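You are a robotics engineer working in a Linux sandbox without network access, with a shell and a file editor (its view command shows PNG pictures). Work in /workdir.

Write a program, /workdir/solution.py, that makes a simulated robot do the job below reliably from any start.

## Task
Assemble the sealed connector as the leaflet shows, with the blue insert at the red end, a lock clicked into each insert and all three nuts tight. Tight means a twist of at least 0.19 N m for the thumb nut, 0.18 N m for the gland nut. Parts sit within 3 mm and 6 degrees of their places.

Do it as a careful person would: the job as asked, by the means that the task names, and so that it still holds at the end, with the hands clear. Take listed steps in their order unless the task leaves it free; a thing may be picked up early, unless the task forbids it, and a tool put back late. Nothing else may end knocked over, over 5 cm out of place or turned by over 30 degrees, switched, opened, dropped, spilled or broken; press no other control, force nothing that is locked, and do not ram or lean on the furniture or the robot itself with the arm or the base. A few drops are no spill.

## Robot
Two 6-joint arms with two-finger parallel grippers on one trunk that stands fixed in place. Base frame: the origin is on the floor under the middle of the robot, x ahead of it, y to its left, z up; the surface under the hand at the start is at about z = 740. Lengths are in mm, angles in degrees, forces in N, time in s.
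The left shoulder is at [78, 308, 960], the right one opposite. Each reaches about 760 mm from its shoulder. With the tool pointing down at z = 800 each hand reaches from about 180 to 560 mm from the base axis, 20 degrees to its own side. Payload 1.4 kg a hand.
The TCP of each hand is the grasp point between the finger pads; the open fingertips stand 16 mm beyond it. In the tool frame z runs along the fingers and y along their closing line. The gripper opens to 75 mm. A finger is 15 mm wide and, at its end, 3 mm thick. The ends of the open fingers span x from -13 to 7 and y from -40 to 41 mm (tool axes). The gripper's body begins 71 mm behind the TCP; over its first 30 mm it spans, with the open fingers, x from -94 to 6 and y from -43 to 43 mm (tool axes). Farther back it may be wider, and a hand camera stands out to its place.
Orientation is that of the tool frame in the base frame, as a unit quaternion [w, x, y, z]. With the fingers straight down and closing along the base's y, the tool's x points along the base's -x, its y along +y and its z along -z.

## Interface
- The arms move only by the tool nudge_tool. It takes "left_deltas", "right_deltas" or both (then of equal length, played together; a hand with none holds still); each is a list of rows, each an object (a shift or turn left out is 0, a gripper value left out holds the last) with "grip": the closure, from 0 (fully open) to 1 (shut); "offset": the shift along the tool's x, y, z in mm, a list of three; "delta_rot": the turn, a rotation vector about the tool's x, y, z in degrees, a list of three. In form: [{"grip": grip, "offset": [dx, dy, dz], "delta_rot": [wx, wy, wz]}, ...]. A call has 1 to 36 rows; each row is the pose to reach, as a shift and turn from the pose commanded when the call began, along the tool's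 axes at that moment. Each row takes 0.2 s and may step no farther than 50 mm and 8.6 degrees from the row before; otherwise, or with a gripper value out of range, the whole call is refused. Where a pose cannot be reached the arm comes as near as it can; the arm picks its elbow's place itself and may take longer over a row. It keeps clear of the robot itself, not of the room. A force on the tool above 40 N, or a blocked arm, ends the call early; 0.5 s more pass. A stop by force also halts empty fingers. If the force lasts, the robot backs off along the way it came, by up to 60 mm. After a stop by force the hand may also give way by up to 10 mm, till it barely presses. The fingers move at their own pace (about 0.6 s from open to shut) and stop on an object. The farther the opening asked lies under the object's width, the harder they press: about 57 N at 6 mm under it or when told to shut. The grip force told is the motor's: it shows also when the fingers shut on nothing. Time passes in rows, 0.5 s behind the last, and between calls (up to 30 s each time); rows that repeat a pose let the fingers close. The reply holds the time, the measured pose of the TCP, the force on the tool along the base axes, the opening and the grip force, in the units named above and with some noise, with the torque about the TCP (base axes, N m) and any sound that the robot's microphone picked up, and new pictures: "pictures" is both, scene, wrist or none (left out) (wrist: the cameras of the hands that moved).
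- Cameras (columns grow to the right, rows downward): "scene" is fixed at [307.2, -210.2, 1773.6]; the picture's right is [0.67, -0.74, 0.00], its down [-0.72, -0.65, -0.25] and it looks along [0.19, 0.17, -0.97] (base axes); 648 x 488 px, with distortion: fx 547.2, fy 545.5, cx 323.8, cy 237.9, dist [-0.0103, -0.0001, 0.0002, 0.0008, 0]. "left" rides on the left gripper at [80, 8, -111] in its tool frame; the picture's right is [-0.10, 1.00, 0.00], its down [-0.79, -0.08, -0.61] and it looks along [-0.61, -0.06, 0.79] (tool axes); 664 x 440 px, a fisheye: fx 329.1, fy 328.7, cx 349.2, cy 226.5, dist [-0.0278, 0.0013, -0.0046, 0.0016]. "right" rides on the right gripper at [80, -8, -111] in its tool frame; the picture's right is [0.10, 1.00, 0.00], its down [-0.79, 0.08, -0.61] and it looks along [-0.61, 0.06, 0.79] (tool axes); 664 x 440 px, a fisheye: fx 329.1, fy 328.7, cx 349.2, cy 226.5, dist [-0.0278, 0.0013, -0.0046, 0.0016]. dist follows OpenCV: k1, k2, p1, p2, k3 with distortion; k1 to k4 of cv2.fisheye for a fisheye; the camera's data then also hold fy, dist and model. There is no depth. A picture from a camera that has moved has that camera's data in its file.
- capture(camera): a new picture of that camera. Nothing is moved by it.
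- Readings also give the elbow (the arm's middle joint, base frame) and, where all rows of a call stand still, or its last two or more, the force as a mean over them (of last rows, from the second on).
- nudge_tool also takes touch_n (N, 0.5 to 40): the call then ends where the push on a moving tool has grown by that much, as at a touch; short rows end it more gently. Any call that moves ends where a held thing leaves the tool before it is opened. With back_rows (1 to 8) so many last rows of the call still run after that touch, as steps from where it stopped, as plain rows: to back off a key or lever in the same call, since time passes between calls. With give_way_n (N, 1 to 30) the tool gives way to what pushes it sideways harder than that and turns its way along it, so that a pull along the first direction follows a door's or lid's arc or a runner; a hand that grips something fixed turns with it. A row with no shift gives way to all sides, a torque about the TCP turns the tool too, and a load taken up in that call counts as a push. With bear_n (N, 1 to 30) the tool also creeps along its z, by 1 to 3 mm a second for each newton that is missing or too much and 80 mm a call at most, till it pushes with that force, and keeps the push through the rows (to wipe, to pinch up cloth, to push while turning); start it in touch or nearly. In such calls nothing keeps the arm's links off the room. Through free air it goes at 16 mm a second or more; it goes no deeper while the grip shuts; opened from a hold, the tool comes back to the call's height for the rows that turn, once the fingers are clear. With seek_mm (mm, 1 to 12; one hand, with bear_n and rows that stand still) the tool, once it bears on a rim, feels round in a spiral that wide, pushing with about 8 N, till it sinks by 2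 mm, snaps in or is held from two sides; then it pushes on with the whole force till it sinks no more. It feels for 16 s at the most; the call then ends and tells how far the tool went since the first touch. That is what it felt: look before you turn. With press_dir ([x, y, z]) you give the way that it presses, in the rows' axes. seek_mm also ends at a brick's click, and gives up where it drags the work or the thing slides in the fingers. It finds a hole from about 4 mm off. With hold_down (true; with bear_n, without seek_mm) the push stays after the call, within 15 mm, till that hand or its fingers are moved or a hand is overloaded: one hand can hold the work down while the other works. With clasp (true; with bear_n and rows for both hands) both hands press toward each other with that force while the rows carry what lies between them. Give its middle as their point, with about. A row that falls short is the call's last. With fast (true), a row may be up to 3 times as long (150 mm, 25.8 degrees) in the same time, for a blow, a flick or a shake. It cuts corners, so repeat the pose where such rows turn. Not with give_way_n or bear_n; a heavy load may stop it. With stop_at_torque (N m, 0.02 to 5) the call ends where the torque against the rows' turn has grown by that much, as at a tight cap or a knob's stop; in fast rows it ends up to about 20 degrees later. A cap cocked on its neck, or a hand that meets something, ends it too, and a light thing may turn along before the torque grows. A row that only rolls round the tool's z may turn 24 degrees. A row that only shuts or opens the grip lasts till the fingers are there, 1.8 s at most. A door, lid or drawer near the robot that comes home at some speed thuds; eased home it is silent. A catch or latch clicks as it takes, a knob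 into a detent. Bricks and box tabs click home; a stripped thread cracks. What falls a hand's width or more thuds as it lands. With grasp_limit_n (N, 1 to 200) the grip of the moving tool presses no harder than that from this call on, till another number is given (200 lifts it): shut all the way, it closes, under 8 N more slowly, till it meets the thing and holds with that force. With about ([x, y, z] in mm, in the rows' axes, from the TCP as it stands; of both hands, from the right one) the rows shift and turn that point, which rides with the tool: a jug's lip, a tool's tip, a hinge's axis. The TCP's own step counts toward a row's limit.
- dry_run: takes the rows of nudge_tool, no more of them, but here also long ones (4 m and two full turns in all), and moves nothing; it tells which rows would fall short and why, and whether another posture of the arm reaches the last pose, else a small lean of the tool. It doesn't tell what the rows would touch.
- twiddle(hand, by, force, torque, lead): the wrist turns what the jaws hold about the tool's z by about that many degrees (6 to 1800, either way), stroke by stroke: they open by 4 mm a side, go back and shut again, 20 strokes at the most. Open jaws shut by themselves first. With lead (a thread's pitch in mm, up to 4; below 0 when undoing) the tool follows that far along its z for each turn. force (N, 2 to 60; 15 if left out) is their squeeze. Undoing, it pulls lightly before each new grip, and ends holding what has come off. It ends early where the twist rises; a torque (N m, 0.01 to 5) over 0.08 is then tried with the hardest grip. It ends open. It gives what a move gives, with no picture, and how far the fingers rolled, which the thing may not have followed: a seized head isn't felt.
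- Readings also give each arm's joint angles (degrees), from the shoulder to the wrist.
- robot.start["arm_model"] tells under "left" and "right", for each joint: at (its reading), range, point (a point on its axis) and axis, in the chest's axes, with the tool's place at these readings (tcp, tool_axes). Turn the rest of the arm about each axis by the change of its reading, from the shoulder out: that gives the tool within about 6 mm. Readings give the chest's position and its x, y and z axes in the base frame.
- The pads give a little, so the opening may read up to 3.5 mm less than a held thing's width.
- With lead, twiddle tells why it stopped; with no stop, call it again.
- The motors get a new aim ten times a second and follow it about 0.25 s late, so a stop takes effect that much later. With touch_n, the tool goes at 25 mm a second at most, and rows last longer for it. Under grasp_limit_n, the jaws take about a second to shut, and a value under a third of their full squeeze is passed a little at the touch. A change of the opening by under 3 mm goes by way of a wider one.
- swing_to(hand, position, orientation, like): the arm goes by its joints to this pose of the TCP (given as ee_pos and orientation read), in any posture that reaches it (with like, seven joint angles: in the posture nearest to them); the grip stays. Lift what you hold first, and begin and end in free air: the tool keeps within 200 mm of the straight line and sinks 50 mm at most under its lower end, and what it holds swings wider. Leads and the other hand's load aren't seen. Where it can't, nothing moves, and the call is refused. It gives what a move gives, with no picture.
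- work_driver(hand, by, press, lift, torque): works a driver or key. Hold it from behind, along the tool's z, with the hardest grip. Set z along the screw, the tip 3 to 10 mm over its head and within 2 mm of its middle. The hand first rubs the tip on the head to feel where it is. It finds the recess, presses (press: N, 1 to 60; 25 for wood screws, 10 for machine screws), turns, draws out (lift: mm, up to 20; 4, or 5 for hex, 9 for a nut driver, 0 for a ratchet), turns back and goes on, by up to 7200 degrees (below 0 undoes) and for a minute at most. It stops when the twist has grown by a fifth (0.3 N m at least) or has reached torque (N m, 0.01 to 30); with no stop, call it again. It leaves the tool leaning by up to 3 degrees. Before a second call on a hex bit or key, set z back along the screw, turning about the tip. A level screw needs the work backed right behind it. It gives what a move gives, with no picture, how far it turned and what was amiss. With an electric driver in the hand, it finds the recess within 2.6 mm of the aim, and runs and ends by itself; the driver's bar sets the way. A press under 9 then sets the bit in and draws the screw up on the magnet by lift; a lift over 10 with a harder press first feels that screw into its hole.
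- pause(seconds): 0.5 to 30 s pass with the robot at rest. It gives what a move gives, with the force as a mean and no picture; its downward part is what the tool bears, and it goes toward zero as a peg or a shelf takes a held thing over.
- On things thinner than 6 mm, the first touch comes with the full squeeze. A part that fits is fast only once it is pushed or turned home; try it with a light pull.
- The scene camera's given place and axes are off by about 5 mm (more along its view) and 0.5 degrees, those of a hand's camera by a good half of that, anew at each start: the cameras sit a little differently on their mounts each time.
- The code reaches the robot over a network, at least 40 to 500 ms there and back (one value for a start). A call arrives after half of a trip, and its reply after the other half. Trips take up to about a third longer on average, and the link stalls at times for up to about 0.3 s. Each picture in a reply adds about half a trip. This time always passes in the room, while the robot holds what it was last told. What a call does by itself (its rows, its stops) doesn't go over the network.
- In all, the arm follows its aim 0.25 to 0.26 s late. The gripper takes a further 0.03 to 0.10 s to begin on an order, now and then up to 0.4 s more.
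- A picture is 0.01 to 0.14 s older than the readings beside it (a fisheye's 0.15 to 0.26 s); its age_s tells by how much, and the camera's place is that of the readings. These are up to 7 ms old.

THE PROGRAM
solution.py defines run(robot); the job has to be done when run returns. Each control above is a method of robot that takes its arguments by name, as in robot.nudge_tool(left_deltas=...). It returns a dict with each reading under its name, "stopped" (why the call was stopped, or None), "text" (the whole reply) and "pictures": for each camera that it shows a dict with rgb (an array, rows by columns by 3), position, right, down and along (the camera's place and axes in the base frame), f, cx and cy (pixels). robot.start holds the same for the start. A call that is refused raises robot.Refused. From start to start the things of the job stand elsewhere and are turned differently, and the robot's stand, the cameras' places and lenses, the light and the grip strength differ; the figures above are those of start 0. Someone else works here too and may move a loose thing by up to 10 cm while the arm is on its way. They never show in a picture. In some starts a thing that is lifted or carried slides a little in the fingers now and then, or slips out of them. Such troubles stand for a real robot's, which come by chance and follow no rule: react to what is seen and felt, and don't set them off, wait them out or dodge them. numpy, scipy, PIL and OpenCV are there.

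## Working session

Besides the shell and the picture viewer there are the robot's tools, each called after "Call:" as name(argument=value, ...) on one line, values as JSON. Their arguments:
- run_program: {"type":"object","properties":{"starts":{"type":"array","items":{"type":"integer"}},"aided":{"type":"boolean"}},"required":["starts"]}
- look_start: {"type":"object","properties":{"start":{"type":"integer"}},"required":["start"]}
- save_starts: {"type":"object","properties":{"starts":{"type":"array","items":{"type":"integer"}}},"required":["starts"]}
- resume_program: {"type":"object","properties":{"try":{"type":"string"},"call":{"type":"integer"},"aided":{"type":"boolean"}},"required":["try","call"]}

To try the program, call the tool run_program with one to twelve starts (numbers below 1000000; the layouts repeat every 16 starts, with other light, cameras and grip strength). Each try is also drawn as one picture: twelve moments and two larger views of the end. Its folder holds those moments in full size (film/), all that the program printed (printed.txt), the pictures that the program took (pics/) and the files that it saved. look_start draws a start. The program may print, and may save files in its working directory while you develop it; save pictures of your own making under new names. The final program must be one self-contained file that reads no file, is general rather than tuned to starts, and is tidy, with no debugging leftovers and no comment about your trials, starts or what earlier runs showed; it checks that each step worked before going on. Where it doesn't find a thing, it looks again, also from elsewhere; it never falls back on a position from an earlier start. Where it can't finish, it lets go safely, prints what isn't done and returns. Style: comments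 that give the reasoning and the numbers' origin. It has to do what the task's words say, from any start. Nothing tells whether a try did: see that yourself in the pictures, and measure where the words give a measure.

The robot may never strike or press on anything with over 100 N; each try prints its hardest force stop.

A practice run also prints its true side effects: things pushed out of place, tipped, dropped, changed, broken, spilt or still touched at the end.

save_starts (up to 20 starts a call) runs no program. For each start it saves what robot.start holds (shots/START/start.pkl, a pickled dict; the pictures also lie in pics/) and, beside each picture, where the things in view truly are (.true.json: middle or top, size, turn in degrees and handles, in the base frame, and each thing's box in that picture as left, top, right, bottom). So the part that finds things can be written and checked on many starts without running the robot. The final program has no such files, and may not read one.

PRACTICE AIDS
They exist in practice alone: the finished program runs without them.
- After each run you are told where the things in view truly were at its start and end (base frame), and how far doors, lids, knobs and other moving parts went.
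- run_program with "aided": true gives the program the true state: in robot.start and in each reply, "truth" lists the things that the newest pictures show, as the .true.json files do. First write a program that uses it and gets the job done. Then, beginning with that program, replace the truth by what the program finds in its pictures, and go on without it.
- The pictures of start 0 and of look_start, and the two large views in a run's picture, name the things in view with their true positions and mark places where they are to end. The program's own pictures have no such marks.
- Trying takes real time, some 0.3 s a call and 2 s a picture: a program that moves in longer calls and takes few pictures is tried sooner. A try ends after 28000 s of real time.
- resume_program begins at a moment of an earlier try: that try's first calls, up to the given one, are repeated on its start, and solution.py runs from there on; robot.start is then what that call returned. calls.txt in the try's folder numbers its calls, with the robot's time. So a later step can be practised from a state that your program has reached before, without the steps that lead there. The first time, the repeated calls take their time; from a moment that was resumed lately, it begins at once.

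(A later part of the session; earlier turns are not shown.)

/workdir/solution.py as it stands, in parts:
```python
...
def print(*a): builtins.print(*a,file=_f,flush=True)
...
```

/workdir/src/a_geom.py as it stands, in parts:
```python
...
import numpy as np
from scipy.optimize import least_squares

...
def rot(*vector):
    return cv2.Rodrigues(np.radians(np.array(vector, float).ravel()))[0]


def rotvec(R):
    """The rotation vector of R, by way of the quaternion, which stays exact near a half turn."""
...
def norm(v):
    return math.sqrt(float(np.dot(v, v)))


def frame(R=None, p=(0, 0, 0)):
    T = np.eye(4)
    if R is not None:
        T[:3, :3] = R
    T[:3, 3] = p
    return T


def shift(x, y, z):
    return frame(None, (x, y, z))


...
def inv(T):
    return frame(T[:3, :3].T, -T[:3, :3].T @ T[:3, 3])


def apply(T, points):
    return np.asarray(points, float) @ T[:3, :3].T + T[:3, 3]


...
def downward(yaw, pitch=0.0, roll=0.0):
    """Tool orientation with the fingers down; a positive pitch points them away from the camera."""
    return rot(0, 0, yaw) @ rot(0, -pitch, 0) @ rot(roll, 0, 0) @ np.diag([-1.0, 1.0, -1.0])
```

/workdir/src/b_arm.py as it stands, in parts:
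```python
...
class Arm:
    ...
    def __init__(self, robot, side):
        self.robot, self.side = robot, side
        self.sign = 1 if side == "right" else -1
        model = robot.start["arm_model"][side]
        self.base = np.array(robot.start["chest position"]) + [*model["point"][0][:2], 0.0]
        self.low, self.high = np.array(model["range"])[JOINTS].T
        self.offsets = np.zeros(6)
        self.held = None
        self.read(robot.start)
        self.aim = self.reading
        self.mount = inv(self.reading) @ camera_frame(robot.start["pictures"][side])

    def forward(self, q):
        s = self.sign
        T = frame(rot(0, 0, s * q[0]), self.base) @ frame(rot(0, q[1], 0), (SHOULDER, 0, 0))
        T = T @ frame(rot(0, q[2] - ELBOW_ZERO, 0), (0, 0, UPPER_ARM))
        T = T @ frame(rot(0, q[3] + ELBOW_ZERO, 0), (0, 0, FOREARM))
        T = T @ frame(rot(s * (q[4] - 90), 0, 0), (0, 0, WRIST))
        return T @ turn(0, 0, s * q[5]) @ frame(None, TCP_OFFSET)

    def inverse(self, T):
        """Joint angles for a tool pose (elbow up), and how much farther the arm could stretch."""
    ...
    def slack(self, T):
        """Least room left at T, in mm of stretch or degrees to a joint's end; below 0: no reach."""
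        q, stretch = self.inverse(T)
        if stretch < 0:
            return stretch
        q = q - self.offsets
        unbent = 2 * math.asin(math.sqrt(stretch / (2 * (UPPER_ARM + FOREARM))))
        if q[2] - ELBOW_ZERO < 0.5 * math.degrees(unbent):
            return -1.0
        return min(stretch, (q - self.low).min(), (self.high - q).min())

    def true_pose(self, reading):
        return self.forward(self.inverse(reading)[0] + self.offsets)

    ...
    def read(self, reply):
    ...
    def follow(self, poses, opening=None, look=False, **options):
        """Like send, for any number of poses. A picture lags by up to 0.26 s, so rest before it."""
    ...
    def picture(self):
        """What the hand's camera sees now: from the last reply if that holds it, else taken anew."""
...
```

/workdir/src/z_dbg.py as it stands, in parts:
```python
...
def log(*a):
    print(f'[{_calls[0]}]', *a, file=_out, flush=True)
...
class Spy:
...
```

View /tmp/a.png

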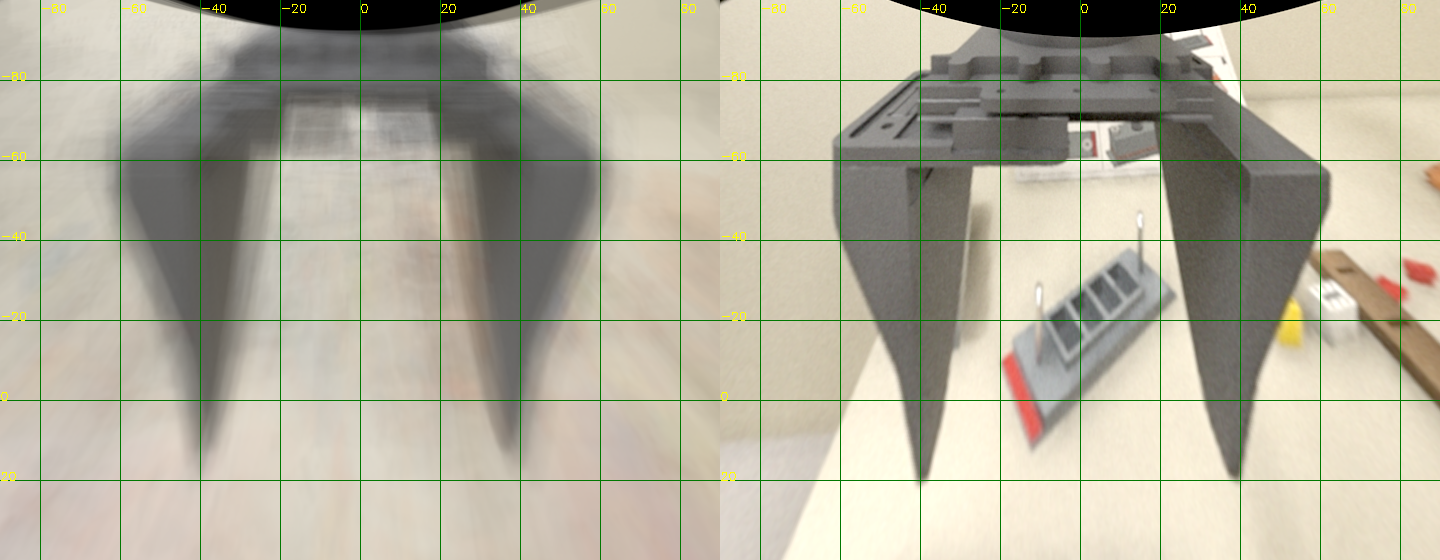

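```bash
cd /workdir && cat > src/c_model.py <<'E'

# ---------------------------------------------------------------- shapes

class Shape:
    """A rigid thing: convex solids that hide and collide, and the edges that a camera sees of it.

    solids: (planes, corners); points and tangents: samples along the edges;
    rounds: (pose, radius, height) of cylinders, whose outline depends on the view.
    """

    def __init__(self, solids=(), points=np.zeros((0, 3)), tangents=np.zeros((0, 3)), rounds=()):
        self.solids, self.points, self.tangents = list(solids), points, tangents
        self.rounds = list(rounds)

    def __add__(self, other):
        return Shape(self.solids + other.solids, np.vstack([self.points, other.points]),
                     np.vstack([self.tangents, other.tangents]), self.rounds + other.rounds)

    def at(self, T):
        solids = [(planes @ inv(T), apply(T, corners)) for planes, corners in self.solids]
        return Shape(solids, apply(T, self.points), self.tangents @ T[:3, :3].T,
                     [(T @ C, radius, height) for C, radius, height in self.rounds])

    def body(self):
        return Shape(self.solids)

    @property
    def corners(self):
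        return np.vstack([corners for _, corners in self.solids])

    def hides(self, points, eye, margin=-0.12):
        """Which points cannot be seen from eye. A negative margin keeps the shape's own edges."""
        hidden = np.zeros(len(points), bool)
        for planes, _ in self.solids:
            near = points @ planes[:, :3].T + (planes[:, 3] - margin)
            far = planes[:, :3] @ eye + (planes[:, 3] - margin)
            cross = near / (near - far + 1e-12)
            enter = np.where(near > 0, np.where(far > 0, 2.0, cross), 0.0).max(1)
            leave = np.where((near <= 0) & (far > 0), cross, 1.0).min(1)
            hidden |= enter < leave
        return hidden

    def edges(self, eye):
        """Points and tangents of the edges that show from eye."""
        points, tangents = [self.points], [self.tangents]
        for C, radius, height in self.rounds:
            x, y, _ = apply(inv(C), eye)
            if math.hypot(x, y) > radius:
                half = math.acos(radius / math.hypot(x, y))
                for angle in math.atan2(y, x) + np.array([-half, half]):
                    foot = radius * np.array([math.cos(angle), math.sin(angle), 0.0])
                    side = path([foot, foot + [0, 0, height]]).at(C)
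                    points.append(side.points)
                    tangents.append(side.tangents)
        points, tangents = np.vstack(points), np.vstack(tangents)
        seen = ~self.hides(points, eye)
        return points[seen], tangents[seen]

    def distance(self, points):
        """How far each point lies outside (a lower bound); negative inside."""
        far = np.full(len(points), np.inf)
        for planes, _ in self.solids:
            far = np.minimum(far, (points @ planes[:, :3].T + planes[:, 3]).max(1))
        return far


def path(corners, closed=False, spacing=1.6):
    """Edges from corner to corner. Long ones are sampled more thinly, so that no edge rules."""
    corners = np.array(corners, float)
    points, tangents = [], []
    for a, b in zip(corners, np.roll(corners, -1, 0) if closed else corners[1:]):
        length = norm(b - a)
        count = max(1, round(min(length / spacing, 12 + length / (4 * spacing))))
        points.append(a + (np.arange(count)[:, None] + 0.5) / count * (b - a))
        tangents.append(np.tile((b - a) / length, (count, 1)))
    return Shape((), np.vstack(points), np.vstack(tangents))


def oblong(x, y, z):
    return [(-x, -y, z), (x, -y, z), (x, y, z), (-x, y, z)]


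def hole(x, y, z):
    return path(oblong(x, y, z), closed=True)


def ring(radius, z):
    angles = np.linspace(0, math.tau, max(12, round(3.5 * radius)), endpoint=False)
    c, s = np.cos(angles), np.sin(angles)
    return Shape((), np.c_[radius * c, radius * s, 0 * c + z], np.c_[-s, c, 0 * c])


def solid(corners):
    corners = np.array(corners, float)
    return Shape([(np.unique(ConvexHull(corners).equations.round(6), axis=0), corners)])


def block(x, y, low, high, foot=True):
    """A box of half widths x and y between two heights."""
    bottom, top = oblong(x, y, low), oblong(x, y, high)
    shape = solid(bottom + top) + path(top, closed=True)
    for a, b in zip(bottom, top):
        shape += path([a, b])
    return shape + path(bottom, closed=True) if foot else shape


def drum(radius, low, high, rims=True):
    angles = np.linspace(0, math.tau, 16, endpoint=False)
    shape = solid([(radius * math.cos(a), radius * math.sin(a), z) for a in angles for z in (low, high)])
    shape += Shape(rounds=[(shift(0, 0, low), radius, height := high - low)])
    return shape + ring(radius, low) + ring(radius, low + height) if rims else shape


def row_of(shape, places):
    return sum((shape.at(shift(x, 0, 0)) for x in places), Shape())

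E
sed -i 's/^from scipy.optimize import least_squares/from scipy.optimize import least_squares\nfrom scipy.spatial import ConvexHull/' src/a_geom.py
cat > src/d_parts.py <<'E'

# The hand in its tool frame, from the task's figures and from the fingers' outline in pictures.
FULL_OPENING = 75.0
TIP = np.array([1.0, 0.0, 16.0])   # middle of the fingertips, which span x from -5 to 7


def fingers(opening):
    """Each finger is a triangular plate that thickens from 2.5 mm at its tip to 24 mm at its root."""
    return sum((shape.at(shift(0, side * opening / 2, 0)) for side, shape in FINGER.items()), Shape())


FINGER = {side: solid([(x, side * y, z) for z, back, thick in ((16, -5, 2.5), (-8, -29, 7.5))
                       for x in (7, back) for y in (0, thick)])
          + solid([(x, side * y, z) for z, back, thick in ((-8, -29, 7.5), (-46, -68, 24), (-71, -90, 24))
                   for x in (7, back) for y in (0, thick)]) for side in (-1, 1)}
PALM = solid([(x, y, z) for x in (-94, 7) for y in (-43, 43) for z in (-58, -101)])

E
cat > src/e_view.py <<'E'

# ---------------------------------------------------------------- seeing

def camera_frame(data):
    u, _, v = np.linalg.svd(np.array([data["right"], data["down"], data["along"]], float).T)
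    return frame(u @ v, data["position"])


def lookup(image, uv):
    uv = np.ascontiguousarray(uv, np.float32)
    flat = uv.reshape(-1, uv.shape[-2], 2) if uv.ndim > 2 else uv[None]
    values = cv2.remap(image, flat, None, cv2.INTER_LINEAR, borderMode=cv2.BORDER_REPLICATE)
    return values.reshape(uv.shape[:-1] + image.shape[2:])


class View:
    """A picture of a hand's fisheye camera, with the place that it was taken from."""

    def __init__(self, data, arm):
        self.data, self.arm, self.reading = data, arm, arm.reading
        self.opening = arm.opening
        self.focal = np.array([data["f"], data["fy"]])
        self.centre = np.array([data["cx"], data["cy"]])
        self.lens = np.r_[1.0, data["dist"]][::-1]
        self.image = cv2.GaussianBlur(data["rgb"].astype(np.float32), (0, 0), 0.7)
        self.size = np.array(self.image.shape[1::-1])
        self.place()

    def place(self):
        self.hand = self.arm.true_pose(self.reading)
        self.camera = self.hand @ self.arm.mount
        self.eye = self.camera[:3, 3]
        self.gripper = (fingers(self.opening) + PALM).at(self.hand)

    def project(self, points):
        local = (points - self.eye) @ self.camera[:3, :3]
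        r = np.hypot(local[..., 0], local[..., 1]) + 1e-9
        angle = np.minimum(np.arctan2(r, local[..., 2]), 1.5)
        bent = angle * np.polyval(self.lens, angle * angle)
        return local[..., :2] * (bent / r)[..., None] * self.focal + self.centre

    def rays(self, uv):
        m = (np.asarray(uv, float) - self.centre) / self.focal
        bent = np.hypot(m[..., 0], m[..., 1]) + 1e-9
        angle = bent
        for _ in range(4):
            angle = bent / np.polyval(self.lens, angle * angle)
        local = np.concatenate([m * (np.sin(angle) / bent)[..., None], np.cos(angle)[..., None]], -1)
        return local @ self.camera[:3, :3].T

    def on_plane(self, uv, z):
        rays = self.rays(uv)
        return self.eye + rays * ((z - self.eye[2]) / np.minimum(rays[..., 2:], -0.05))

    def framed(self, uv, border=3):
        """Inside the picture and inside the lens's circle, which is about 345 px in radius."""
        inside = (uv > border).all(-1) & (uv < self.size - 1 - border).all(-1)
        return inside & (np.linalg.norm(uv - self.centre, axis=-1) < 335)

    def shows(self, points, others=Shape(), margin=1.0):
        seen = self.framed(self.project(points)) & ~self.gripper.hides(points, self.eye, margin)
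        return seen & ~others.hides(points, self.eye, 0.5)

    def normals(self, points, tangents):
        uv = self.project(points)
        along = self.project(points + 0.1 * tangents) - uv
        along /= np.linalg.norm(along, axis=-1, keepdims=True) + 1e-12
        return uv, along[..., ::-1] * [1, -1]

    def find_edges(self, uv, normals, window):
        """For each point, how far along its normal the likeliest edge lies (px), and its contrast."""
        steps = np.arange(-window - 1, window + 1.01, 0.5)
        along = normals[:, ::-1] * [1, -1]
        strip = sum(lookup(self.image, (uv + side * along)[:, None] + steps[:, None] * normals[:, None])
                    for side in (-1.3, 0.0, 1.3)) / 3
        slope = np.linalg.norm(strip[:, 2:] - strip[:, :-2], axis=2)
        contrast = slope / np.sqrt(strip[:, 1:-1].mean(2) + 10)   # grain grows with the root of the light
        steps = steps[2:-2]
        peak = (slope[:, 1:-1] >= slope[:, :-2]) & (slope[:, 1:-1] > slope[:, 2:])
        merit = peak * np.minimum(contrast[:, 1:-1], 1.5) * np.exp(-0.5 * (steps / (0.6 * window)) ** 2)
        best, rows = merit.argmax(1), np.arange(len(uv))
        a, b, c = (slope[rows, best + i] for i in range(3))
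        offset = steps[best] + np.clip(0.25 * (a - c) / np.minimum(a - 2 * b + c, -1e-6), -0.5, 0.5)
        return offset, contrast[rows, best + 1] * peak[rows, best]


FAINT = 0.25   # the least contrast that stands out of the grain


class Fit:
    """The pose at which a shape's edges lie on those of one or more pictures.

    spread: how far the pose may lie from prior (mm and degrees, along and about axes).
    score: the share of the visible edges that was found; seen: how many points were visible.
    """

    def __init__(self, views, shape, pose, spread, prior=None, axes=np.eye(3), others=Shape(),
                 windows=(5, 3.5, 2.5, 2, 1.5), margin=1.0):
        prior = pose if prior is None else prior
        stiff = np.diag(1 / np.array(spread, float) ** 2)
        pivot = shape.corners.mean(0) if shape.solids else shape.points.mean(0)
        for window in windows:
            centre = apply(pose, pivot)
            rows, misses, strength = [np.zeros((0, 6))], [np.zeros(0)], [np.zeros(0)]
            for view in views:
                points, tangents = shape.edges(apply(inv(pose), view.eye))
                points, tangents = apply(pose, points), tangents @ pose[:3, :3].T
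                seen = view.shows(points, others, margin) if margin else view.framed(view.project(points))
                if not seen.any():
                    continue
                points = points[seen]
                uv, normals = view.normals(points, tangents[seen])
                slope = np.stack([((view.project(points + 0.05 * axis) - uv) * normals).sum(1) / 0.05
                                  for axis in axes.T], 1)
                rows.append(np.c_[slope, np.radians(np.cross((points - centre) @ axes, slope))])
                miss, contrast = view.find_edges(uv, normals, window)
                misses.append(miss)
                strength.append(contrast)
            J, miss, contrast = np.vstack(rows), np.concatenate(misses), np.concatenate(strength)
            back = np.r_[(apply(prior, pivot) - centre) @ axes,
                         rotvec(prior[:3, :3] @ pose[:3, :3].T) @ axes]
            # Neighbouring samples err together, so each counts as if it were good to 1 px only.
            trust = np.clip(contrast / FAINT - 0.8, 0, 1)
            step = np.zeros(6)
            for _ in range(5):
                weight = trust / (1 + ((miss - J @ step) / (0.3 * window)) ** 2)
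                self.information = J.T @ (J * weight[:, None])
                step = np.linalg.solve(self.information + stiff, J.T @ (weight * miss) + stiff @ back)
            pose = shift(*centre + axes @ step[:3]) @ frame(rot(axes @ step[3:])) @ shift(*-centre) @ pose
        self.pose, self.pivot, self.seen = pose, pivot, len(miss)
        self.score = float((trust * (np.abs(miss - J @ step) < 0.8)).sum()) / max(self.seen, 12)
        self.doubt = np.sqrt(np.linalg.inv(self.information + stiff).diagonal())

E
cat > dev/build.py <<'E'
import sys,glob,re
# build.py [final|dbg] [extra files...] : joins src/*.py into solution.py
mode=sys.argv[1]; extra=sys.argv[2:]
files=sorted(f for f in glob.glob('/workdir/src/*.py') if not f.endswith('z_dbg.py'))
txt=''.join(open(f).read() for f in files)
if mode=='final':
    txt=''.join(l for l in txt.splitlines(True) if not l.rstrip().endswith('# DBG'))
else:
    txt+='\n'+open('/workdir/src/z_dbg.py').read()
for f in extra: txt+='\n'+open(f).read()
open('/workdir/dev/S.py' if mode=='lib' else '/workdir/solution.py','w').write(txt)
E
cat > dev/e4.py <<'E'
def run(robot):
    robot=Spy(robot)
    arms={s:Arm(robot,s) for s in('left','right')}
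    def travel(a,T,**k):
        if a.slack(T)<3: log('UNREACH',T[:3,3],a.slack(T)); return
        a.aim=a.reading; a.follow(a.arc(a.pose,T),**k)
    park=lambda a:frame(downward(0),(270,-a.sign*430,985))
    for a in arms.values(): travel(a,park(a))
    t=[t for t in robot.truth if t['name']=='connector shell'][0]
    for a in arms.values():
        s=a.sign
        for x,y,z,yaw,pitch in((175,150,1050,0,-6),(310,140,1040,0,-4),(410,130,1010,0,10)):
            R=downward(s*yaw,pitch); T=frame(R,np.array([x,-s*y,z])-R@[80,0,-111])
            travel(a,T,look=True); a.picture()
        c=np.array([*t['centre'][:2],765]); az=math.degrees(math.atan2(*(c-a.base)[1::-1]))
        for dy,tilt,side in((-s*80,0,0),(0,0,-18),(0,0,18),(s*80,0,0)):
            for tilt,dist in itertools.product((-10,0,10,20,30),(215,250,290)):
                R=rot(0,0,az)@rot(side,-tilt,0)@downward(dy)
                T=frame(R,c-R@(np.array([-.33,0,.94])*dist)-R@[80,0,-111])
                if T[2,3]>855 and a.slack(T)>8: break
            log(dy,tilt,dist)
            travel(a,T,look=True); a.picture()
        travel(a,frame(downward(0),(330,-s*200,960))); travel(a,park(a))
E
python3 dev/build.py dbg dev/e4.py && cd /tmp && OFFLINE=1 python3 - <<'E'
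import sys; sys.path.insert(0,'/workdir')
from solution import *
class R: start=pickle.load(open('/workdir/shots/0/start.pkl','rb'))
rng=np.random.default_rng(0)
for s in('left','right'):
    a=Arm(R,s); print(a.inverse(a.reading)[0].round(1),R.start[s+'_joint angles'],a.slack(a.reading))
    e=0
    for _ in range(2000):
        q=rng.uniform([-60,0,20,-80,30,-110],[60,90,150,80,150,110]);T=a.forward(q)
        if np.hypot(*(T[:3,3]-T[:3,:3]@TCP_OFFSET-a.base)[:2])>100 and 20<q[1]+q[2]+q[3]<340 and q[1]+q[2]<200: e=max(e,np.abs(a.inverse(T)[0]-q).max())
    print(e)
print(rotvec(rot(0,179.9,3)),rotvec(rot(10,20,-30)))
E
```

```text
[-25.1   5.2 100.4  74.3  90.3 -24.9] [-25.1, 5.1, 0.0, 100.5, 74.1, 90.4, -24.9] 13.72612034261347
7.069900220812997e-13
[27.5  9.6 94.8 75.7 89.8 27.3] [27.5, 9.6, 0.0, 94.8, 75.7, 89.9, 27.5] 12.303822697825169
1.0693668173189508e-12
[  0.  179.9   3. ] [ 10.  20. -30.]
```

```bash
cd /workdir && python3 - <<'E'
s=open('src/b_arm.py').read()
a=s.index("        if stretch < 0:\n");b=s.index("        return min(stretch,")
s=s[:a]+"        q = q - self.offsets\n"+s[b:]
open('src/b_arm.py','w').write(s)
E
python3 dev/build.py dbg dev/e4.py
```

```text
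(no output)
```

Call:
run_program(starts=[0,1,2,3,4,6,9,12,13,14,15,5], aided=true)

```text
start 0: the program ran to its end; ended at 47 s after 20 calls; force stops 0; side effects: none; picture: runs/005_start0/film.png
truly, at the start (base frame, mm): connector shell middle [583.0, -84.0, 780.0], turned 71.0 degrees; blue contact insert middle [692.0, 17.0, 758.0], turned 180.0 degrees; white contact insert middle [359.0, 72.0, 758.0], turned -51.0 degrees; green contact insert middle [676.0, 118.0, 758.0], turned 74.0 degrees; yellow contact insert middle [388.0, 28.0, 758.0], turned -97.0 degrees; gasket middle [420.0, -117.0, 749.0], turned 16.0 degrees; connector hood middle [522.0, -284.0, 768.0], turned 87.0 degrees; insert lock middle [455.0, 111.0, 757.0], turned 5.0 degrees; insert lock middle [557.0, 209.0, 750.0], turned -104.0 degrees; insert lock middle [547.0, 118.0, 757.0], turned 5.0 degrees; insert lock middle [637.0, 138.0, 744.0], turned -176.0 degrees; thumb nut middle [387.0, -249.0, 747.0], turned 130.0 degrees; thumb nut middle [408.0, -335.0, 747.0], turned -165.0 degrees; gland nut middle [324.0, -277.0, 749.0], turned 158.0 degrees; gasket rest middle [393.0, -100.0, 746.0], turned -102.0 degrees; clothes peg middle [400.0, 330.0, 745.0], turned -10.0 degrees
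truly, at the end (base frame, mm): connector shell middle [583.0, -84.0, 780.0], turned 71.0 degrees; blue contact insert middle [692.0, 17.0, 758.0], turned 180.0 degrees; white contact insert middle [359.0, 72.0, 758.0], turned -51.0 degrees; green contact insert middle [676.0, 118.0, 758.0], turned 74.0 degrees; yellow contact insert middle [388.0, 28.0, 758.0], turned -97.0 degrees; gasket middle [420.0, -117.0, 749.0], turned 16.0 degrees; connector hood middle [522.0, -284.0, 768.0], turned 87.0 degrees; insert lock middle [455.0, 111.0, 757.0], turned 5.0 degrees; insert lock middle [557.0, 209.0, 750.0], turned -104.0 degrees; insert lock middle [547.0, 118.0, 757.0], turned 5.0 degrees; insert lock middle [637.0, 138.0, 744.0], turned -176.0 degrees; thumb nut middle [387.0, -249.0, 747.0], turned 130.0 degrees; thumb nut middle [408.0, -335.0, 747.0], turned -165.0 degrees; gland nut middle [324.0, -277.0, 749.0], turned 158.0 degrees; clothes peg middle [400.0, 330.0, 745.0], turned -10.0 degrees; peg tub middle [400.0, 205.0, 760.0], turned -90.0 degrees

start 1: the program ran to its end; ended at 56 s after 20 calls; force stops 0; side effects: none; picture: runs/005_start1/film.png
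truly, at the start (base frame, mm): connector shell middle [527.0, 37.0, 780.0], turned -164.0 degrees; blue contact insert middle [592.0, 123.0, 758.0], turned -113.0 degrees; white contact insert middle [309.0, 193.0, 758.0], turned 179.0 degrees; green contact insert middle [520.0, 168.0, 758.0], turned 81.0 degrees; yellow contact insert middle [374.0, 173.0, 758.0], turned -79.0 degrees; gasket middle [333.0, 88.0, 745.0], turned 22.0 degrees; connector hood middle [518.0, -129.0, 768.0], turned 88.0 degrees; insert lock middle [422.0, 168.0, 750.0], turned 99.0 degrees; insert lock middle [352.0, 216.0, 750.0], turned 29.0 degrees; insert lock middle [465.0, 319.0, 750.0], turned 168.0 degrees; insert lock middle [634.0, 268.0, 750.0], turned 60.0 degrees; thumb nut middle [455.0, -57.0, 747.0], turned -134.0 degrees; thumb nut middle [393.0, -93.0, 747.0], turned -33.0 degrees; gland nut middle [315.0, -122.0, 749.0], turned -80.0 degrees; gasket rest middle [353.0, 35.0, 746.0], turned -90.0 degrees; peg tub middle [350.0, 355.0, 760.0], turned -90.0 degrees
truly, at the end (base frame, mm): connector shell middle [527.0, 37.0, 780.0], turned -164.0 degrees; blue contact insert middle [592.0, 123.0, 758.0], turned -113.0 degrees; white contact insert middle [309.0, 193.0, 758.0], turned 179.0 degrees; green contact insert middle [520.0, 168.0, 758.0], turned 81.0 degrees; yellow contact insert middle [374.0, 173.0, 758.0], turned -79.0 degrees; gasket middle [333.0, 88.0, 745.0], turned 22.0 degrees; connector hood middle [518.0, -129.0, 768.0], turned 88.0 degrees; insert lock middle [422.0, 168.0, 750.0], turned 99.0 degrees; insert lock middle [352.0, 216.0, 750.0], turned 29.0 degrees; insert lock middle [465.0, 319.0, 750.0], turned 168.0 degrees; insert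 lock middle [634.0, 268.0, 750.0], turned 60.0 degrees; thumb nut middle [455.0, -57.0, 747.0], turned -134.0 degrees; thumb nut middle [393.0, -93.0, 747.0], turned -33.0 degrees; gland nut middle [315.0, -122.0, 749.0], turned -80.0 degrees; peg tub middle [350.0, 355.0, 760.0], turned -90.0 degrees; clothes peg middle [350.0, 480.0, 745.0], turned -10.0 degrees

start 2: the program ran to its end; ended at 49 s after 20 calls; force stops 0; side effects: none; picture: runs/005_start2/film.png
truly, at the start (base frame, mm): connector shell middle [533.0, -62.0, 780.0], turned 0.0 degrees; blue contact insert middle [501.0, 39.0, 758.0], turned -90.0 degrees; white contact insert middle [326.0, 2.0, 758.0], turned 19.0 degrees; green contact insert middle [550.0, 41.0, 758.0], turned -20.0 degrees; yellow contact insert middle [447.0, 49.0, 758.0], turned 9.0 degrees; gasket middle [366.0, -119.0, 754.0], turned 102.0 degrees; connector hood middle [542.0, -286.0, 768.0], turned 168.0 degrees; insert lock middle [391.0, 107.0, 757.0], turned 0.0 degrees; insert lock middle [352.0, 58.0, 750.0], turned -90.0 degrees; insert lock middle [483.0, 107.0, 757.0], turned 0.0 degrees; insert lock middle [605.0, 76.0, 750.0], turned -177.0 degrees; thumb nut middle [293.0, -170.0, 747.0], turned -168.0 degrees; thumb nut middle [292.0, -343.0, 747.0], turned -35.0 degrees; gland nut middle [323.0, -269.0, 749.0], turned 28.0 degrees; gasket rest middle [353.0, -115.0, 746.0], turned -90.0 degrees; peg tub middle [350.0, 205.0, 760.0], turned -90.0 degrees
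truly, at the end (base frame, mm): connector shell middle [533.0, -62.0, 780.0], turned 0.0 degrees; blue contact insert middle [501.0, 39.0, 758.0], turned -90.0 degrees; white contact insert middle [326.0, 2.0, 758.0], turned 19.0 degrees; green contact insert middle [550.0, 41.0, 758.0], turned -20.0 degrees; yellow contact insert middle [447.0, 49.0, 758.0], turned 9.0 degrees; gasket middle [366.0, -119.0, 754.0], turned 102.0 degrees; connector hood middle [542.0, -286.0, 768.0], turned 168.0 degrees; insert lock middle [391.0, 107.0, 757.0], turned 0.0 degrees; insert lock middle [352.0, 58.0, 750.0], turned -90.0 degrees; insert lock middle [483.0, 107.0, 757.0], turned 0.0 degrees; insert lock middle [605.0, 76.0, 750.0], turned -177.0 degrees; thumb nut middle [293.0, -170.0, 747.0], turned -168.0 degrees; thumb nut middle [292.0, -343.0, 747.0], turned -35.0 degrees; gland nut middle [323.0, -269.0, 749.0], turned 28.0 degrees; clothes peg middle [350.0, 330.0, 745.0], turned -10.0 degrees; peg tub middle [350.0, 205.0, 760.0], turned -90.0 degrees

start 3: the program ran to its end; ended at 51 s after 20 calls; force stops 0; side effects: none; picture: runs/005_start3/film.png
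truly, at the start (base frame, mm): connector shell middle [537.0, -47.0, 780.0], turned -149.0 degrees; blue contact insert middle [610.0, 99.0, 758.0], turned -80.0 degrees; white contact insert middle [287.0, 96.0, 758.0], turned 84.0 degrees; green contact insert middle [616.0, 164.0, 758.0], turned 37.0 degrees; yellow contact insert middle [489.0, 138.0, 758.0], turned -110.0 degrees; gasket middle [488.0, 79.0, 742.0], turned -180.0 degrees; connector hood middle [544.0, -193.0, 768.0], turned 178.0 degrees; insert lock middle [273.0, 222.0, 750.0], turned 34.0 degrees; insert lock middle [472.0, 314.0, 750.0], turned 22.0 degrees; insert lock middle [453.0, 273.0, 750.0], turned 89.0 degrees; insert lock middle [607.0, 209.0, 750.0], turned -62.0 degrees; thumb nut middle [409.0, -77.0, 747.0], turned 179.0 degrees; thumb nut middle [342.0, -148.0, 747.0], turned 135.0 degrees; gland nut middle [365.0, -230.0, 749.0], turned -76.0 degrees; peg tub middle [350.0, 305.0, 760.0], turned -90.0 degrees; lock rack middle [460.0, 207.0, 748.0], turned -90.0 degrees
truly, at the end (base frame, mm): connector shell middle [537.0, -47.0, 780.0], turned -149.0 degrees; blue contact insert middle [610.0, 99.0, 758.0], turned -80.0 degrees; white contact insert middle [287.0, 96.0, 758.0], turned 84.0 degrees; green contact insert middle [616.0, 164.0, 758.0], turned 37.0 degrees; yellow contact insert middle [489.0, 138.0, 758.0], turned -110.0 degrees; gasket middle [488.0, 79.0, 742.0], turned -180.0 degrees; connector hood middle [544.0, -193.0, 768.0], turned 178.0 degrees; insert lock middle [273.0, 222.0, 750.0], turned 34.0 degrees; insert lock middle [472.0, 314.0, 750.0], turned 22.0 degrees; insert lock middle [453.0, 273.0, 750.0], turned 89.0 degrees; insert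 lock middle [607.0, 209.0, 750.0], turned -62.0 degrees; thumb nut middle [409.0, -77.0, 747.0], turned 179.0 degrees; thumb nut middle [342.0, -148.0, 747.0], turned 135.0 degrees; gland nut middle [365.0, -230.0, 749.0], turned -76.0 degrees; clothes peg middle [350.0, 430.0, 745.0], turned -10.0 degrees; peg tub middle [350.0, 305.0, 760.0], turned -90.0 degrees

start 4: the program ran to its end; ended at 46 s after 20 calls; force stops 0; side effects: none; picture: runs/005_start4/film.png
truly, at the start (base frame, mm): connector shell middle [512.0, -73.0, 780.0], turned 60.0 degrees; blue contact insert middle [535.0, 55.0, 758.0], turned 161.0 degrees; white contact insert middle [495.0, 148.0, 758.0], turned -9.0 degrees; green contact insert middle [603.0, 206.0, 758.0], turned 96.0 degrees; yellow contact insert middle [502.0, 102.0, 758.0], turned 99.0 degrees; gasket middle [369.0, -118.0, 755.0], turned -91.0 degrees; connector hood middle [575.0, -236.0, 768.0], turned -8.0 degrees; insert lock middle [325.0, 255.0, 744.0], turned 95.0 degrees; insert lock middle [531.0, 287.0, 750.0], turned -156.0 degrees; insert lock middle [523.0, 243.0, 744.0], turned -17.0 degrees; insert lock middle [598.0, 155.0, 750.0], turned 93.0 degrees; thumb nut middle [373.0, -130.0, 747.0], turned 152.0 degrees; thumb nut middle [385.0, -205.0, 747.0], turned 180.0 degrees; gland nut middle [290.0, -127.0, 749.0], turned -17.0 degrees; gasket rest middle [353.0, -15.0, 746.0], turned -90.0 degrees; clothes peg middle [350.0, 430.0, 745.0], turned -10.0 degrees
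truly, at the end (base frame, mm): connector shell middle [512.0, -73.0, 780.0], turned 60.0 degrees; blue contact insert middle [535.0, 55.0, 758.0], turned 161.0 degrees; white contact insert middle [495.0, 148.0, 758.0], turned -9.0 degrees; green contact insert middle [603.0, 206.0, 758.0], turned 96.0 degrees; yellow contact insert middle [502.0, 102.0, 758.0], turned 99.0 degrees; gasket middle [369.0, -118.0, 755.0], turned -91.0 degrees; connector hood middle [575.0, -236.0, 768.0], turned -8.0 degrees; insert lock middle [325.0, 255.0, 744.0], turned 95.0 degrees; insert lock middle [531.0, 287.0, 750.0], turned -156.0 degrees; insert lock middle [523.0, 243.0, 744.0], turned -17.0 degrees; insert lock middle [598.0, 155.0, 750.0], turned 93.0 degrees; thumb nut middle [373.0, -130.0, 747.0], turned 152.0 degrees; thumb nut middle [385.0, -205.0, 747.0], turned 180.0 degrees; gland nut middle [290.0, -127.0, 749.0], turned -17.0 degrees; clothes peg middle [350.0, 430.0, 745.0], turned -10.0 degrees; peg tub middle [350.0, 305.0, 760.0], turned -90.0 degrees

start 6: the program ran to its end; ended at 48 s after 20 calls; force stops 0; side effects: none; picture: runs/005_start6/film.png
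truly, at the start (base frame, mm): connector shell middle [554.0, -58.0, 780.0], turned -148.0 degrees; blue contact insert middle [509.0, 53.0, 758.0], turned 32.0 degrees; white contact insert middle [353.0, 47.0, 758.0], turned 5.0 degrees; green contact insert middle [570.0, 70.0, 758.0], turned -101.0 degrees; yellow contact insert middle [414.0, 86.0, 758.0], turned -62.0 degrees; gasket middle [331.0, -131.0, 750.0], turned 16.0 degrees; connector hood middle [564.0, -204.0, 768.0], turned 19.0 degrees; insert lock middle [296.0, 76.0, 750.0], turned 22.0 degrees; insert lock middle [453.0, 239.0, 750.0], turned 173.0 degrees; insert lock middle [483.0, 157.0, 757.0], turned 0.0 degrees; insert lock middle [480.0, 106.0, 750.0], turned 43.0 degrees; thumb nut middle [426.0, -56.0, 747.0], turned -86.0 degrees; thumb nut middle [400.0, -229.0, 747.0], turned -118.0 degrees; gland nut middle [321.0, -244.0, 749.0], turned -82.0 degrees; gasket rest middle [351.0, -74.0, 746.0], turned -92.0 degrees; clothes peg middle [350.0, 380.0, 745.0], turned -10.0 degrees
truly, at the end (base frame, mm): connector shell middle [554.0, -58.0, 780.0], turned -148.0 degrees; blue contact insert middle [509.0, 53.0, 758.0], turned 32.0 degrees; white contact insert middle [353.0, 47.0, 758.0], turned 5.0 degrees; green contact insert middle [570.0, 70.0, 758.0], turned -101.0 degrees; yellow contact insert middle [414.0, 86.0, 758.0], turned -62.0 degrees; gasket middle [331.0, -131.0, 750.0], turned 16.0 degrees; connector hood middle [564.0, -204.0, 768.0], turned 19.0 degrees; insert lock middle [296.0, 76.0, 750.0], turned 22.0 degrees; insert lock middle [453.0, 239.0, 750.0], turned 173.0 degrees; insert lock middle [483.0, 157.0, 757.0], turned 0.0 degrees; insert lock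 middle [480.0, 106.0, 750.0], turned 43.0 degrees; thumb nut middle [426.0, -56.0, 747.0], turned -86.0 degrees; thumb nut middle [400.0, -229.0, 747.0], turned -118.0 degrees; gland nut middle [321.0, -244.0, 749.0], turned -82.0 degrees; clothes peg middle [350.0, 380.0, 745.0], turned -10.0 degrees; peg tub middle [350.0, 255.0, 760.0], turned -90.0 degrees

start 9: the program ran to its end; ended at 55 s after 20 calls; force stops 0; side effects: none; picture: runs/005_start9/film.png
truly, at the start (base frame, mm): connector shell middle [555.0, -44.0, 780.0], turned 0.0 degrees; blue contact insert middle [451.0, 75.0, 758.0], turned 13.0 degrees; white contact insert middle [515.0, 105.0, 758.0], turned -18.0 degrees; green contact insert middle [635.0, 60.0, 758.0], turned 163.0 degrees; yellow contact insert middle [448.0, 18.0, 758.0], turned -118.0 degrees; gasket middle [283.0, -63.0, 742.0], turned -82.0 degrees; connector hood middle [551.0, -193.0, 768.0], turned -16.0 degrees; insert lock middle [386.0, 209.0, 757.0], turned -3.0 degrees; insert lock middle [585.0, 101.0, 750.0], turned -147.0 degrees; insert lock middle [505.0, 305.0, 750.0], turned 159.0 degrees; insert lock middle [572.0, 29.0, 750.0], turned -152.0 degrees; thumb nut middle [394.0, -174.0, 747.0], turned 86.0 degrees; thumb nut middle [298.0, -178.0, 747.0], turned 44.0 degrees; gland nut middle [367.0, -240.0, 749.0], turned -97.0 degrees; gasket rest middle [353.0, -15.0, 746.0], turned -90.0 degrees; lock rack middle [455.0, 206.0, 748.0], turned -93.0 degrees
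truly, at the end (base frame, mm): connector shell middle [555.0, -44.0, 780.0], turned 0.0 degrees; blue contact insert middle [451.0, 75.0, 758.0], turned 13.0 degrees; white contact insert middle [515.0, 105.0, 758.0], turned -18.0 degrees; green contact insert middle [635.0, 60.0, 758.0], turned 163.0 degrees; yellow contact insert middle [448.0, 18.0, 758.0], turned -118.0 degrees; gasket middle [283.0, -63.0, 742.0], turned -82.0 degrees; connector hood middle [551.0, -193.0, 768.0], turned -16.0 degrees; insert lock middle [386.0, 209.0, 757.0], turned -3.0 degrees; insert lock middle [585.0, 101.0, 750.0], turned -147.0 degrees; insert lock middle [505.0, 305.0, 750.0], turned 159.0 degrees; insert lock middle [572.0, 29.0, 750.0], turned -152.0 degrees; thumb nut middle [394.0, -174.0, 747.0], turned 86.0 degrees; thumb nut middle [298.0, -178.0, 747.0], turned 44.0 degrees; gland nut middle [367.0, -240.0, 749.0], turned -97.0 degrees; clothes peg middle [350.0, 430.0, 745.0], turned -10.0 degrees; peg tub middle [350.0, 305.0, 760.0], turned -90.0 degrees

start 12: the program ran to its end; ended at 47 s after 20 calls; force stops 0; side effects: none; picture: runs/005_start12/film.png
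truly, at the start (base frame, mm): connector shell middle [577.0, -58.0, 780.0], turned -60.0 degrees; blue contact insert middle [605.0, 62.0, 758.0], turned -96.0 degrees; white contact insert middle [377.0, 44.0, 758.0], turned -128.0 degrees; green contact insert middle [473.0, 7.0, 758.0], turned 18.0 degrees; yellow contact insert middle [506.0, 79.0, 758.0], turned -131.0 degrees; gasket middle [391.0, -108.0, 749.0], turned 54.0 degrees; connector hood middle [566.0, -239.0, 768.0], turned 9.0 degrees; insert lock middle [356.0, 97.0, 750.0], turned -131.0 degrees; insert lock middle [573.0, 208.0, 750.0], turned 24.0 degrees; insert lock middle [515.0, 215.0, 750.0], turned -156.0 degrees; insert lock middle [631.0, 105.0, 750.0], turned 12.0 degrees; thumb nut middle [443.0, -278.0, 747.0], turned 77.0 degrees; thumb nut middle [325.0, -287.0, 747.0], turned -123.0 degrees; gland nut middle [277.0, -187.0, 749.0], turned -135.0 degrees; gasket rest middle [353.0, -65.0, 746.0], turned -90.0 degrees; peg tub middle [350.0, 255.0, 760.0], turned -90.0 degrees
truly, at the end (base frame, mm): connector shell middle [577.0, -58.0, 780.0], turned -60.0 degrees; blue contact insert middle [605.0, 62.0, 758.0], turned -96.0 degrees; white contact insert middle [377.0, 44.0, 758.0], turned -128.0 degrees; green contact insert middle [473.0, 7.0, 758.0], turned 18.0 degrees; yellow contact insert middle [506.0, 79.0, 758.0], turned -131.0 degrees; gasket middle [391.0, -108.0, 749.0], turned 54.0 degrees; connector hood middle [566.0, -239.0, 768.0], turned 9.0 degrees; insert lock middle [356.0, 97.0, 750.0], turned -131.0 degrees; insert lock middle [573.0, 208.0, 750.0], turned 24.0 degrees; insert lock middle [515.0, 215.0, 750.0], turned -156.0 degrees; insert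 lock middle [631.0, 105.0, 750.0], turned 12.0 degrees; thumb nut middle [443.0, -278.0, 747.0], turned 77.0 degrees; thumb nut middle [325.0, -287.0, 747.0], turned -123.0 degrees; gland nut middle [277.0, -187.0, 749.0], turned -135.0 degrees; clothes peg middle [350.0, 380.0, 745.0], turned -10.0 degrees; peg tub middle [350.0, 255.0, 760.0], turned -90.0 degrees

start 13: the program ran to its end; ended at 51 s after 20 calls; force stops 0; side effects: none; picture: runs/005_start13/film.png
truly, at the start (base frame, mm): connector shell middle [489.0, 25.0, 780.0], turned -93.0 degrees; blue contact insert middle [614.0, 89.0, 758.0], turned 22.0 degrees; white contact insert middle [325.0, 163.0, 758.0], turned 128.0 degrees; green contact insert middle [560.0, 31.0, 758.0], turned 40.0 degrees; yellow contact insert middle [433.0, 205.0, 758.0], turned -82.0 degrees; gasket middle [339.0, 18.0, 753.0], turned 49.0 degrees; connector hood middle [615.0, -122.0, 768.0], turned 84.0 degrees; insert lock middle [307.0, 217.0, 750.0], turned -123.0 degrees; insert lock middle [325.0, 258.0, 750.0], turned -155.0 degrees; insert lock middle [383.0, 199.0, 750.0], turned -4.0 degrees; insert lock middle [486.0, 313.0, 750.0], turned 73.0 degrees; thumb nut middle [410.0, -75.0, 747.0], turned -124.0 degrees; thumb nut middle [454.0, -178.0, 747.0], turned 65.0 degrees; gland nut middle [333.0, -131.0, 749.0], turned 166.0 degrees; gasket rest middle [353.0, 35.0, 746.0], turned -90.0 degrees; lock rack middle [460.0, 257.0, 748.0], turned -90.0 degrees
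truly, at the end (base frame, mm): connector shell middle [489.0, 25.0, 780.0], turned -93.0 degrees; blue contact insert middle [614.0, 89.0, 758.0], turned 22.0 degrees; white contact insert middle [325.0, 163.0, 758.0], turned 128.0 degrees; green contact insert middle [560.0, 31.0, 758.0], turned 40.0 degrees; yellow contact insert middle [433.0, 205.0, 758.0], turned -82.0 degrees; gasket middle [339.0, 18.0, 753.0], turned 49.0 degrees; connector hood middle [615.0, -122.0, 768.0], turned 84.0 degrees; insert lock middle [307.0, 217.0, 750.0], turned -123.0 degrees; insert lock middle [325.0, 258.0, 750.0], turned -155.0 degrees; insert lock middle [383.0, 199.0, 750.0], turned -4.0 degrees; insert lock middle [486.0, 313.0, 750.0], turned 73.0 degrees; thumb nut middle [410.0, -75.0, 747.0], turned -124.0 degrees; thumb nut middle [454.0, -178.0, 747.0], turned 65.0 degrees; gland nut middle [333.0, -131.0, 749.0], turned 166.0 degrees; peg tub middle [350.0, 355.0, 760.0], turned -90.0 degrees; clothes peg middle [350.0, 480.0, 745.0], turned -10.0 degrees

start 14: the program ran to its end; ended at 49 s after 20 calls; force stops 0; side effects: none; picture: runs/005_start14/film.png
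truly, at the start (base frame, mm): connector shell middle [533.0, -23.0, 780.0], turned 173.0 degrees; blue contact insert middle [603.0, 121.0, 758.0], turned 9.0 degrees; white contact insert middle [383.0, 111.0, 758.0], turned 117.0 degrees; green contact insert middle [535.0, 58.0, 758.0], turned 169.0 degrees; yellow contact insert middle [430.0, 68.0, 758.0], turned -86.0 degrees; gasket middle [329.0, -6.0, 749.0], turned 103.0 degrees; connector hood middle [538.0, -131.0, 768.0], turned 163.0 degrees; insert lock middle [371.0, 163.0, 757.0], turned 1.0 degrees; insert lock middle [417.0, 164.0, 757.0], turned 1.0 degrees; insert lock middle [556.0, 132.0, 750.0], turned -75.0 degrees; insert lock middle [596.0, 56.0, 750.0], turned -5.0 degrees; thumb nut middle [471.0, -249.0, 747.0], turned -36.0 degrees; thumb nut middle [301.0, -117.0, 747.0], turned 171.0 degrees; gland nut middle [331.0, -184.0, 749.0], turned -27.0 degrees; gasket rest middle [355.0, -70.0, 746.0], turned -92.0 degrees; peg tub middle [350.0, 255.0, 760.0], turned -90.0 degrees
truly, at the end (base frame, mm): connector shell middle [533.0, -23.0, 780.0], turned 173.0 degrees; blue contact insert middle [603.0, 121.0, 758.0], turned 9.0 degrees; white contact insert middle [383.0, 111.0, 758.0], turned 117.0 degrees; green contact insert middle [535.0, 58.0, 758.0], turned 169.0 degrees; yellow contact insert middle [430.0, 68.0, 758.0], turned -86.0 degrees; gasket middle [329.0, -6.0, 749.0], turned 103.0 degrees; connector hood middle [538.0, -131.0, 768.0], turned 163.0 degrees; insert lock middle [371.0, 163.0, 757.0], turned 1.0 degrees; insert lock middle [417.0, 164.0, 757.0], turned 1.0 degrees; insert lock middle [556.0, 132.0, 750.0], turned -75.0 degrees; insert lock middle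 [596.0, 56.0, 750.0], turned -5.0 degrees; thumb nut middle [471.0, -249.0, 747.0], turned -36.0 degrees; thumb nut middle [301.0, -117.0, 747.0], turned 171.0 degrees; gland nut middle [331.0, -184.0, 749.0], turned -27.0 degrees; clothes peg middle [350.0, 380.0, 745.0], turned -10.0 degrees; peg tub middle [350.0, 255.0, 760.0], turned -90.0 degrees

start 15: the program ran to its end; ended at 46 s after 20 calls; force stops 0; side effects: none; picture: runs/005_start15/film.png
truly, at the start (base frame, mm): connector shell middle [487.0, -56.0, 780.0], turned 72.0 degrees; blue contact insert middle [466.0, 78.0, 758.0], turned -111.0 degrees; white contact insert middle [342.0, 158.0, 758.0], turned -47.0 degrees; green contact insert middle [587.0, 90.0, 758.0], turned -19.0 degrees; yellow contact insert middle [463.0, 138.0, 758.0], turned 40.0 degrees; gasket middle [326.0, 46.0, 745.0], turned 16.0 degrees; connector hood middle [634.0, -29.0, 768.0], turned 62.0 degrees; insert lock middle [289.0, 158.0, 750.0], turned -4.0 degrees; insert lock middle [367.0, 208.0, 750.0], turned -31.0 degrees; insert lock middle [512.0, 195.0, 757.0], turned -2.0 degrees; insert lock middle [520.0, 344.0, 750.0], turned 134.0 degrees; thumb nut middle [373.0, -121.0, 747.0], turned 12.0 degrees; thumb nut middle [358.0, -212.0, 747.0], turned 176.0 degrees; gland nut middle [295.0, -156.0, 749.0], turned 27.0 degrees; gasket rest middle [353.0, -15.0, 746.0], turned -90.0 degrees; peg tub middle [350.0, 305.0, 760.0], turned -90.0 degrees
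truly, at the end (base frame, mm): connector shell middle [487.0, -56.0, 780.0], turned 72.0 degrees; blue contact insert middle [466.0, 78.0, 758.0], turned -111.0 degrees; white contact insert middle [342.0, 158.0, 758.0], turned -47.0 degrees; green contact insert middle [587.0, 90.0, 758.0], turned -19.0 degrees; yellow contact insert middle [463.0, 138.0, 758.0], turned 40.0 degrees; gasket middle [326.0, 46.0, 745.0], turned 16.0 degrees; connector hood middle [634.0, -29.0, 768.0], turned 62.0 degrees; insert lock middle [289.0, 158.0, 750.0], turned -4.0 degrees; insert lock middle [367.0, 208.0, 750.0], turned -31.0 degrees; insert lock middle [512.0, 195.0, 757.0], turned -2.0 degrees; insert lock middle [520.0, 344.0, 750.0], turned 134.0 degrees; thumb nut middle [373.0, -121.0, 747.0], turned 12.0 degrees; thumb nut middle [358.0, -212.0, 747.0], turned 176.0 degrees; gland nut middle [295.0, -156.0, 749.0], turned 27.0 degrees; clothes peg middle [350.0, 430.0, 745.0], turned -10.0 degrees; peg tub middle [350.0, 305.0, 760.0], turned -90.0 degrees

start 5: the program ran to its end; ended at 45 s after 20 calls; force stops 0; side effects: none; picture: runs/005_start5/film.png
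truly, at the start (base frame, mm): connector shell middle [529.0, -42.0, 780.0], turned 11.0 degrees; blue contact insert middle [582.0, 51.0, 758.0], turned -28.0 degrees; white contact insert middle [379.0, 157.0, 758.0], turned -172.0 degrees; green contact insert middle [600.0, 114.0, 758.0], turned 163.0 degrees; yellow contact insert middle [451.0, 165.0, 758.0], turned -3.0 degrees; gasket middle [345.0, 35.0, 754.0], turned -91.0 degrees; connector hood middle [568.0, -149.0, 768.0], turned 7.0 degrees; insert lock middle [505.0, 187.0, 750.0], turned -170.0 degrees; insert lock middle [505.0, 274.0, 757.0], turned -6.0 degrees; insert lock middle [551.0, 269.0, 757.0], turned -6.0 degrees; insert lock middle [509.0, 120.0, 750.0], turned 95.0 degrees; thumb nut middle [418.0, -133.0, 747.0], turned 96.0 degrees; thumb nut middle [336.0, -206.0, 747.0], turned 66.0 degrees; gland nut middle [277.0, -16.0, 749.0], turned -42.0 degrees; clothes peg middle [350.0, 480.0, 745.0], turned -10.0 degrees; gasket rest middle [345.0, 35.0, 746.0], turned -91.0 degrees
truly, at the end (base frame, mm): connector shell middle [529.0, -42.0, 780.0], turned 11.0 degrees; blue contact insert middle [582.0, 51.0, 758.0], turned -28.0 degrees; white contact insert middle [379.0, 157.0, 758.0], turned -172.0 degrees; green contact insert middle [600.0, 114.0, 758.0], turned 163.0 degrees; yellow contact insert middle [451.0, 165.0, 758.0], turned -3.0 degrees; gasket middle [345.0, 35.0, 754.0], turned -91.0 degrees; connector hood middle [568.0, -149.0, 768.0], turned 7.0 degrees; insert lock middle [505.0, 187.0, 750.0], turned -170.0 degrees; insert lock middle [505.0, 274.0, 757.0], turned -6.0 degrees; insert lock middle [551.0, 269.0, 757.0], turned -6.0 degrees; insert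 lock middle [509.0, 120.0, 750.0], turned 95.0 degrees; thumb nut middle [418.0, -133.0, 747.0], turned 96.0 degrees; thumb nut middle [336.0, -206.0, 747.0], turned 66.0 degrees; gland nut middle [277.0, -16.0, 749.0], turned -42.0 degrees; peg tub middle [350.0, 355.0, 760.0], turned -90.0 degrees; clothes peg middle [350.0, 480.0, 745.0], turned -10.0 degrees
```

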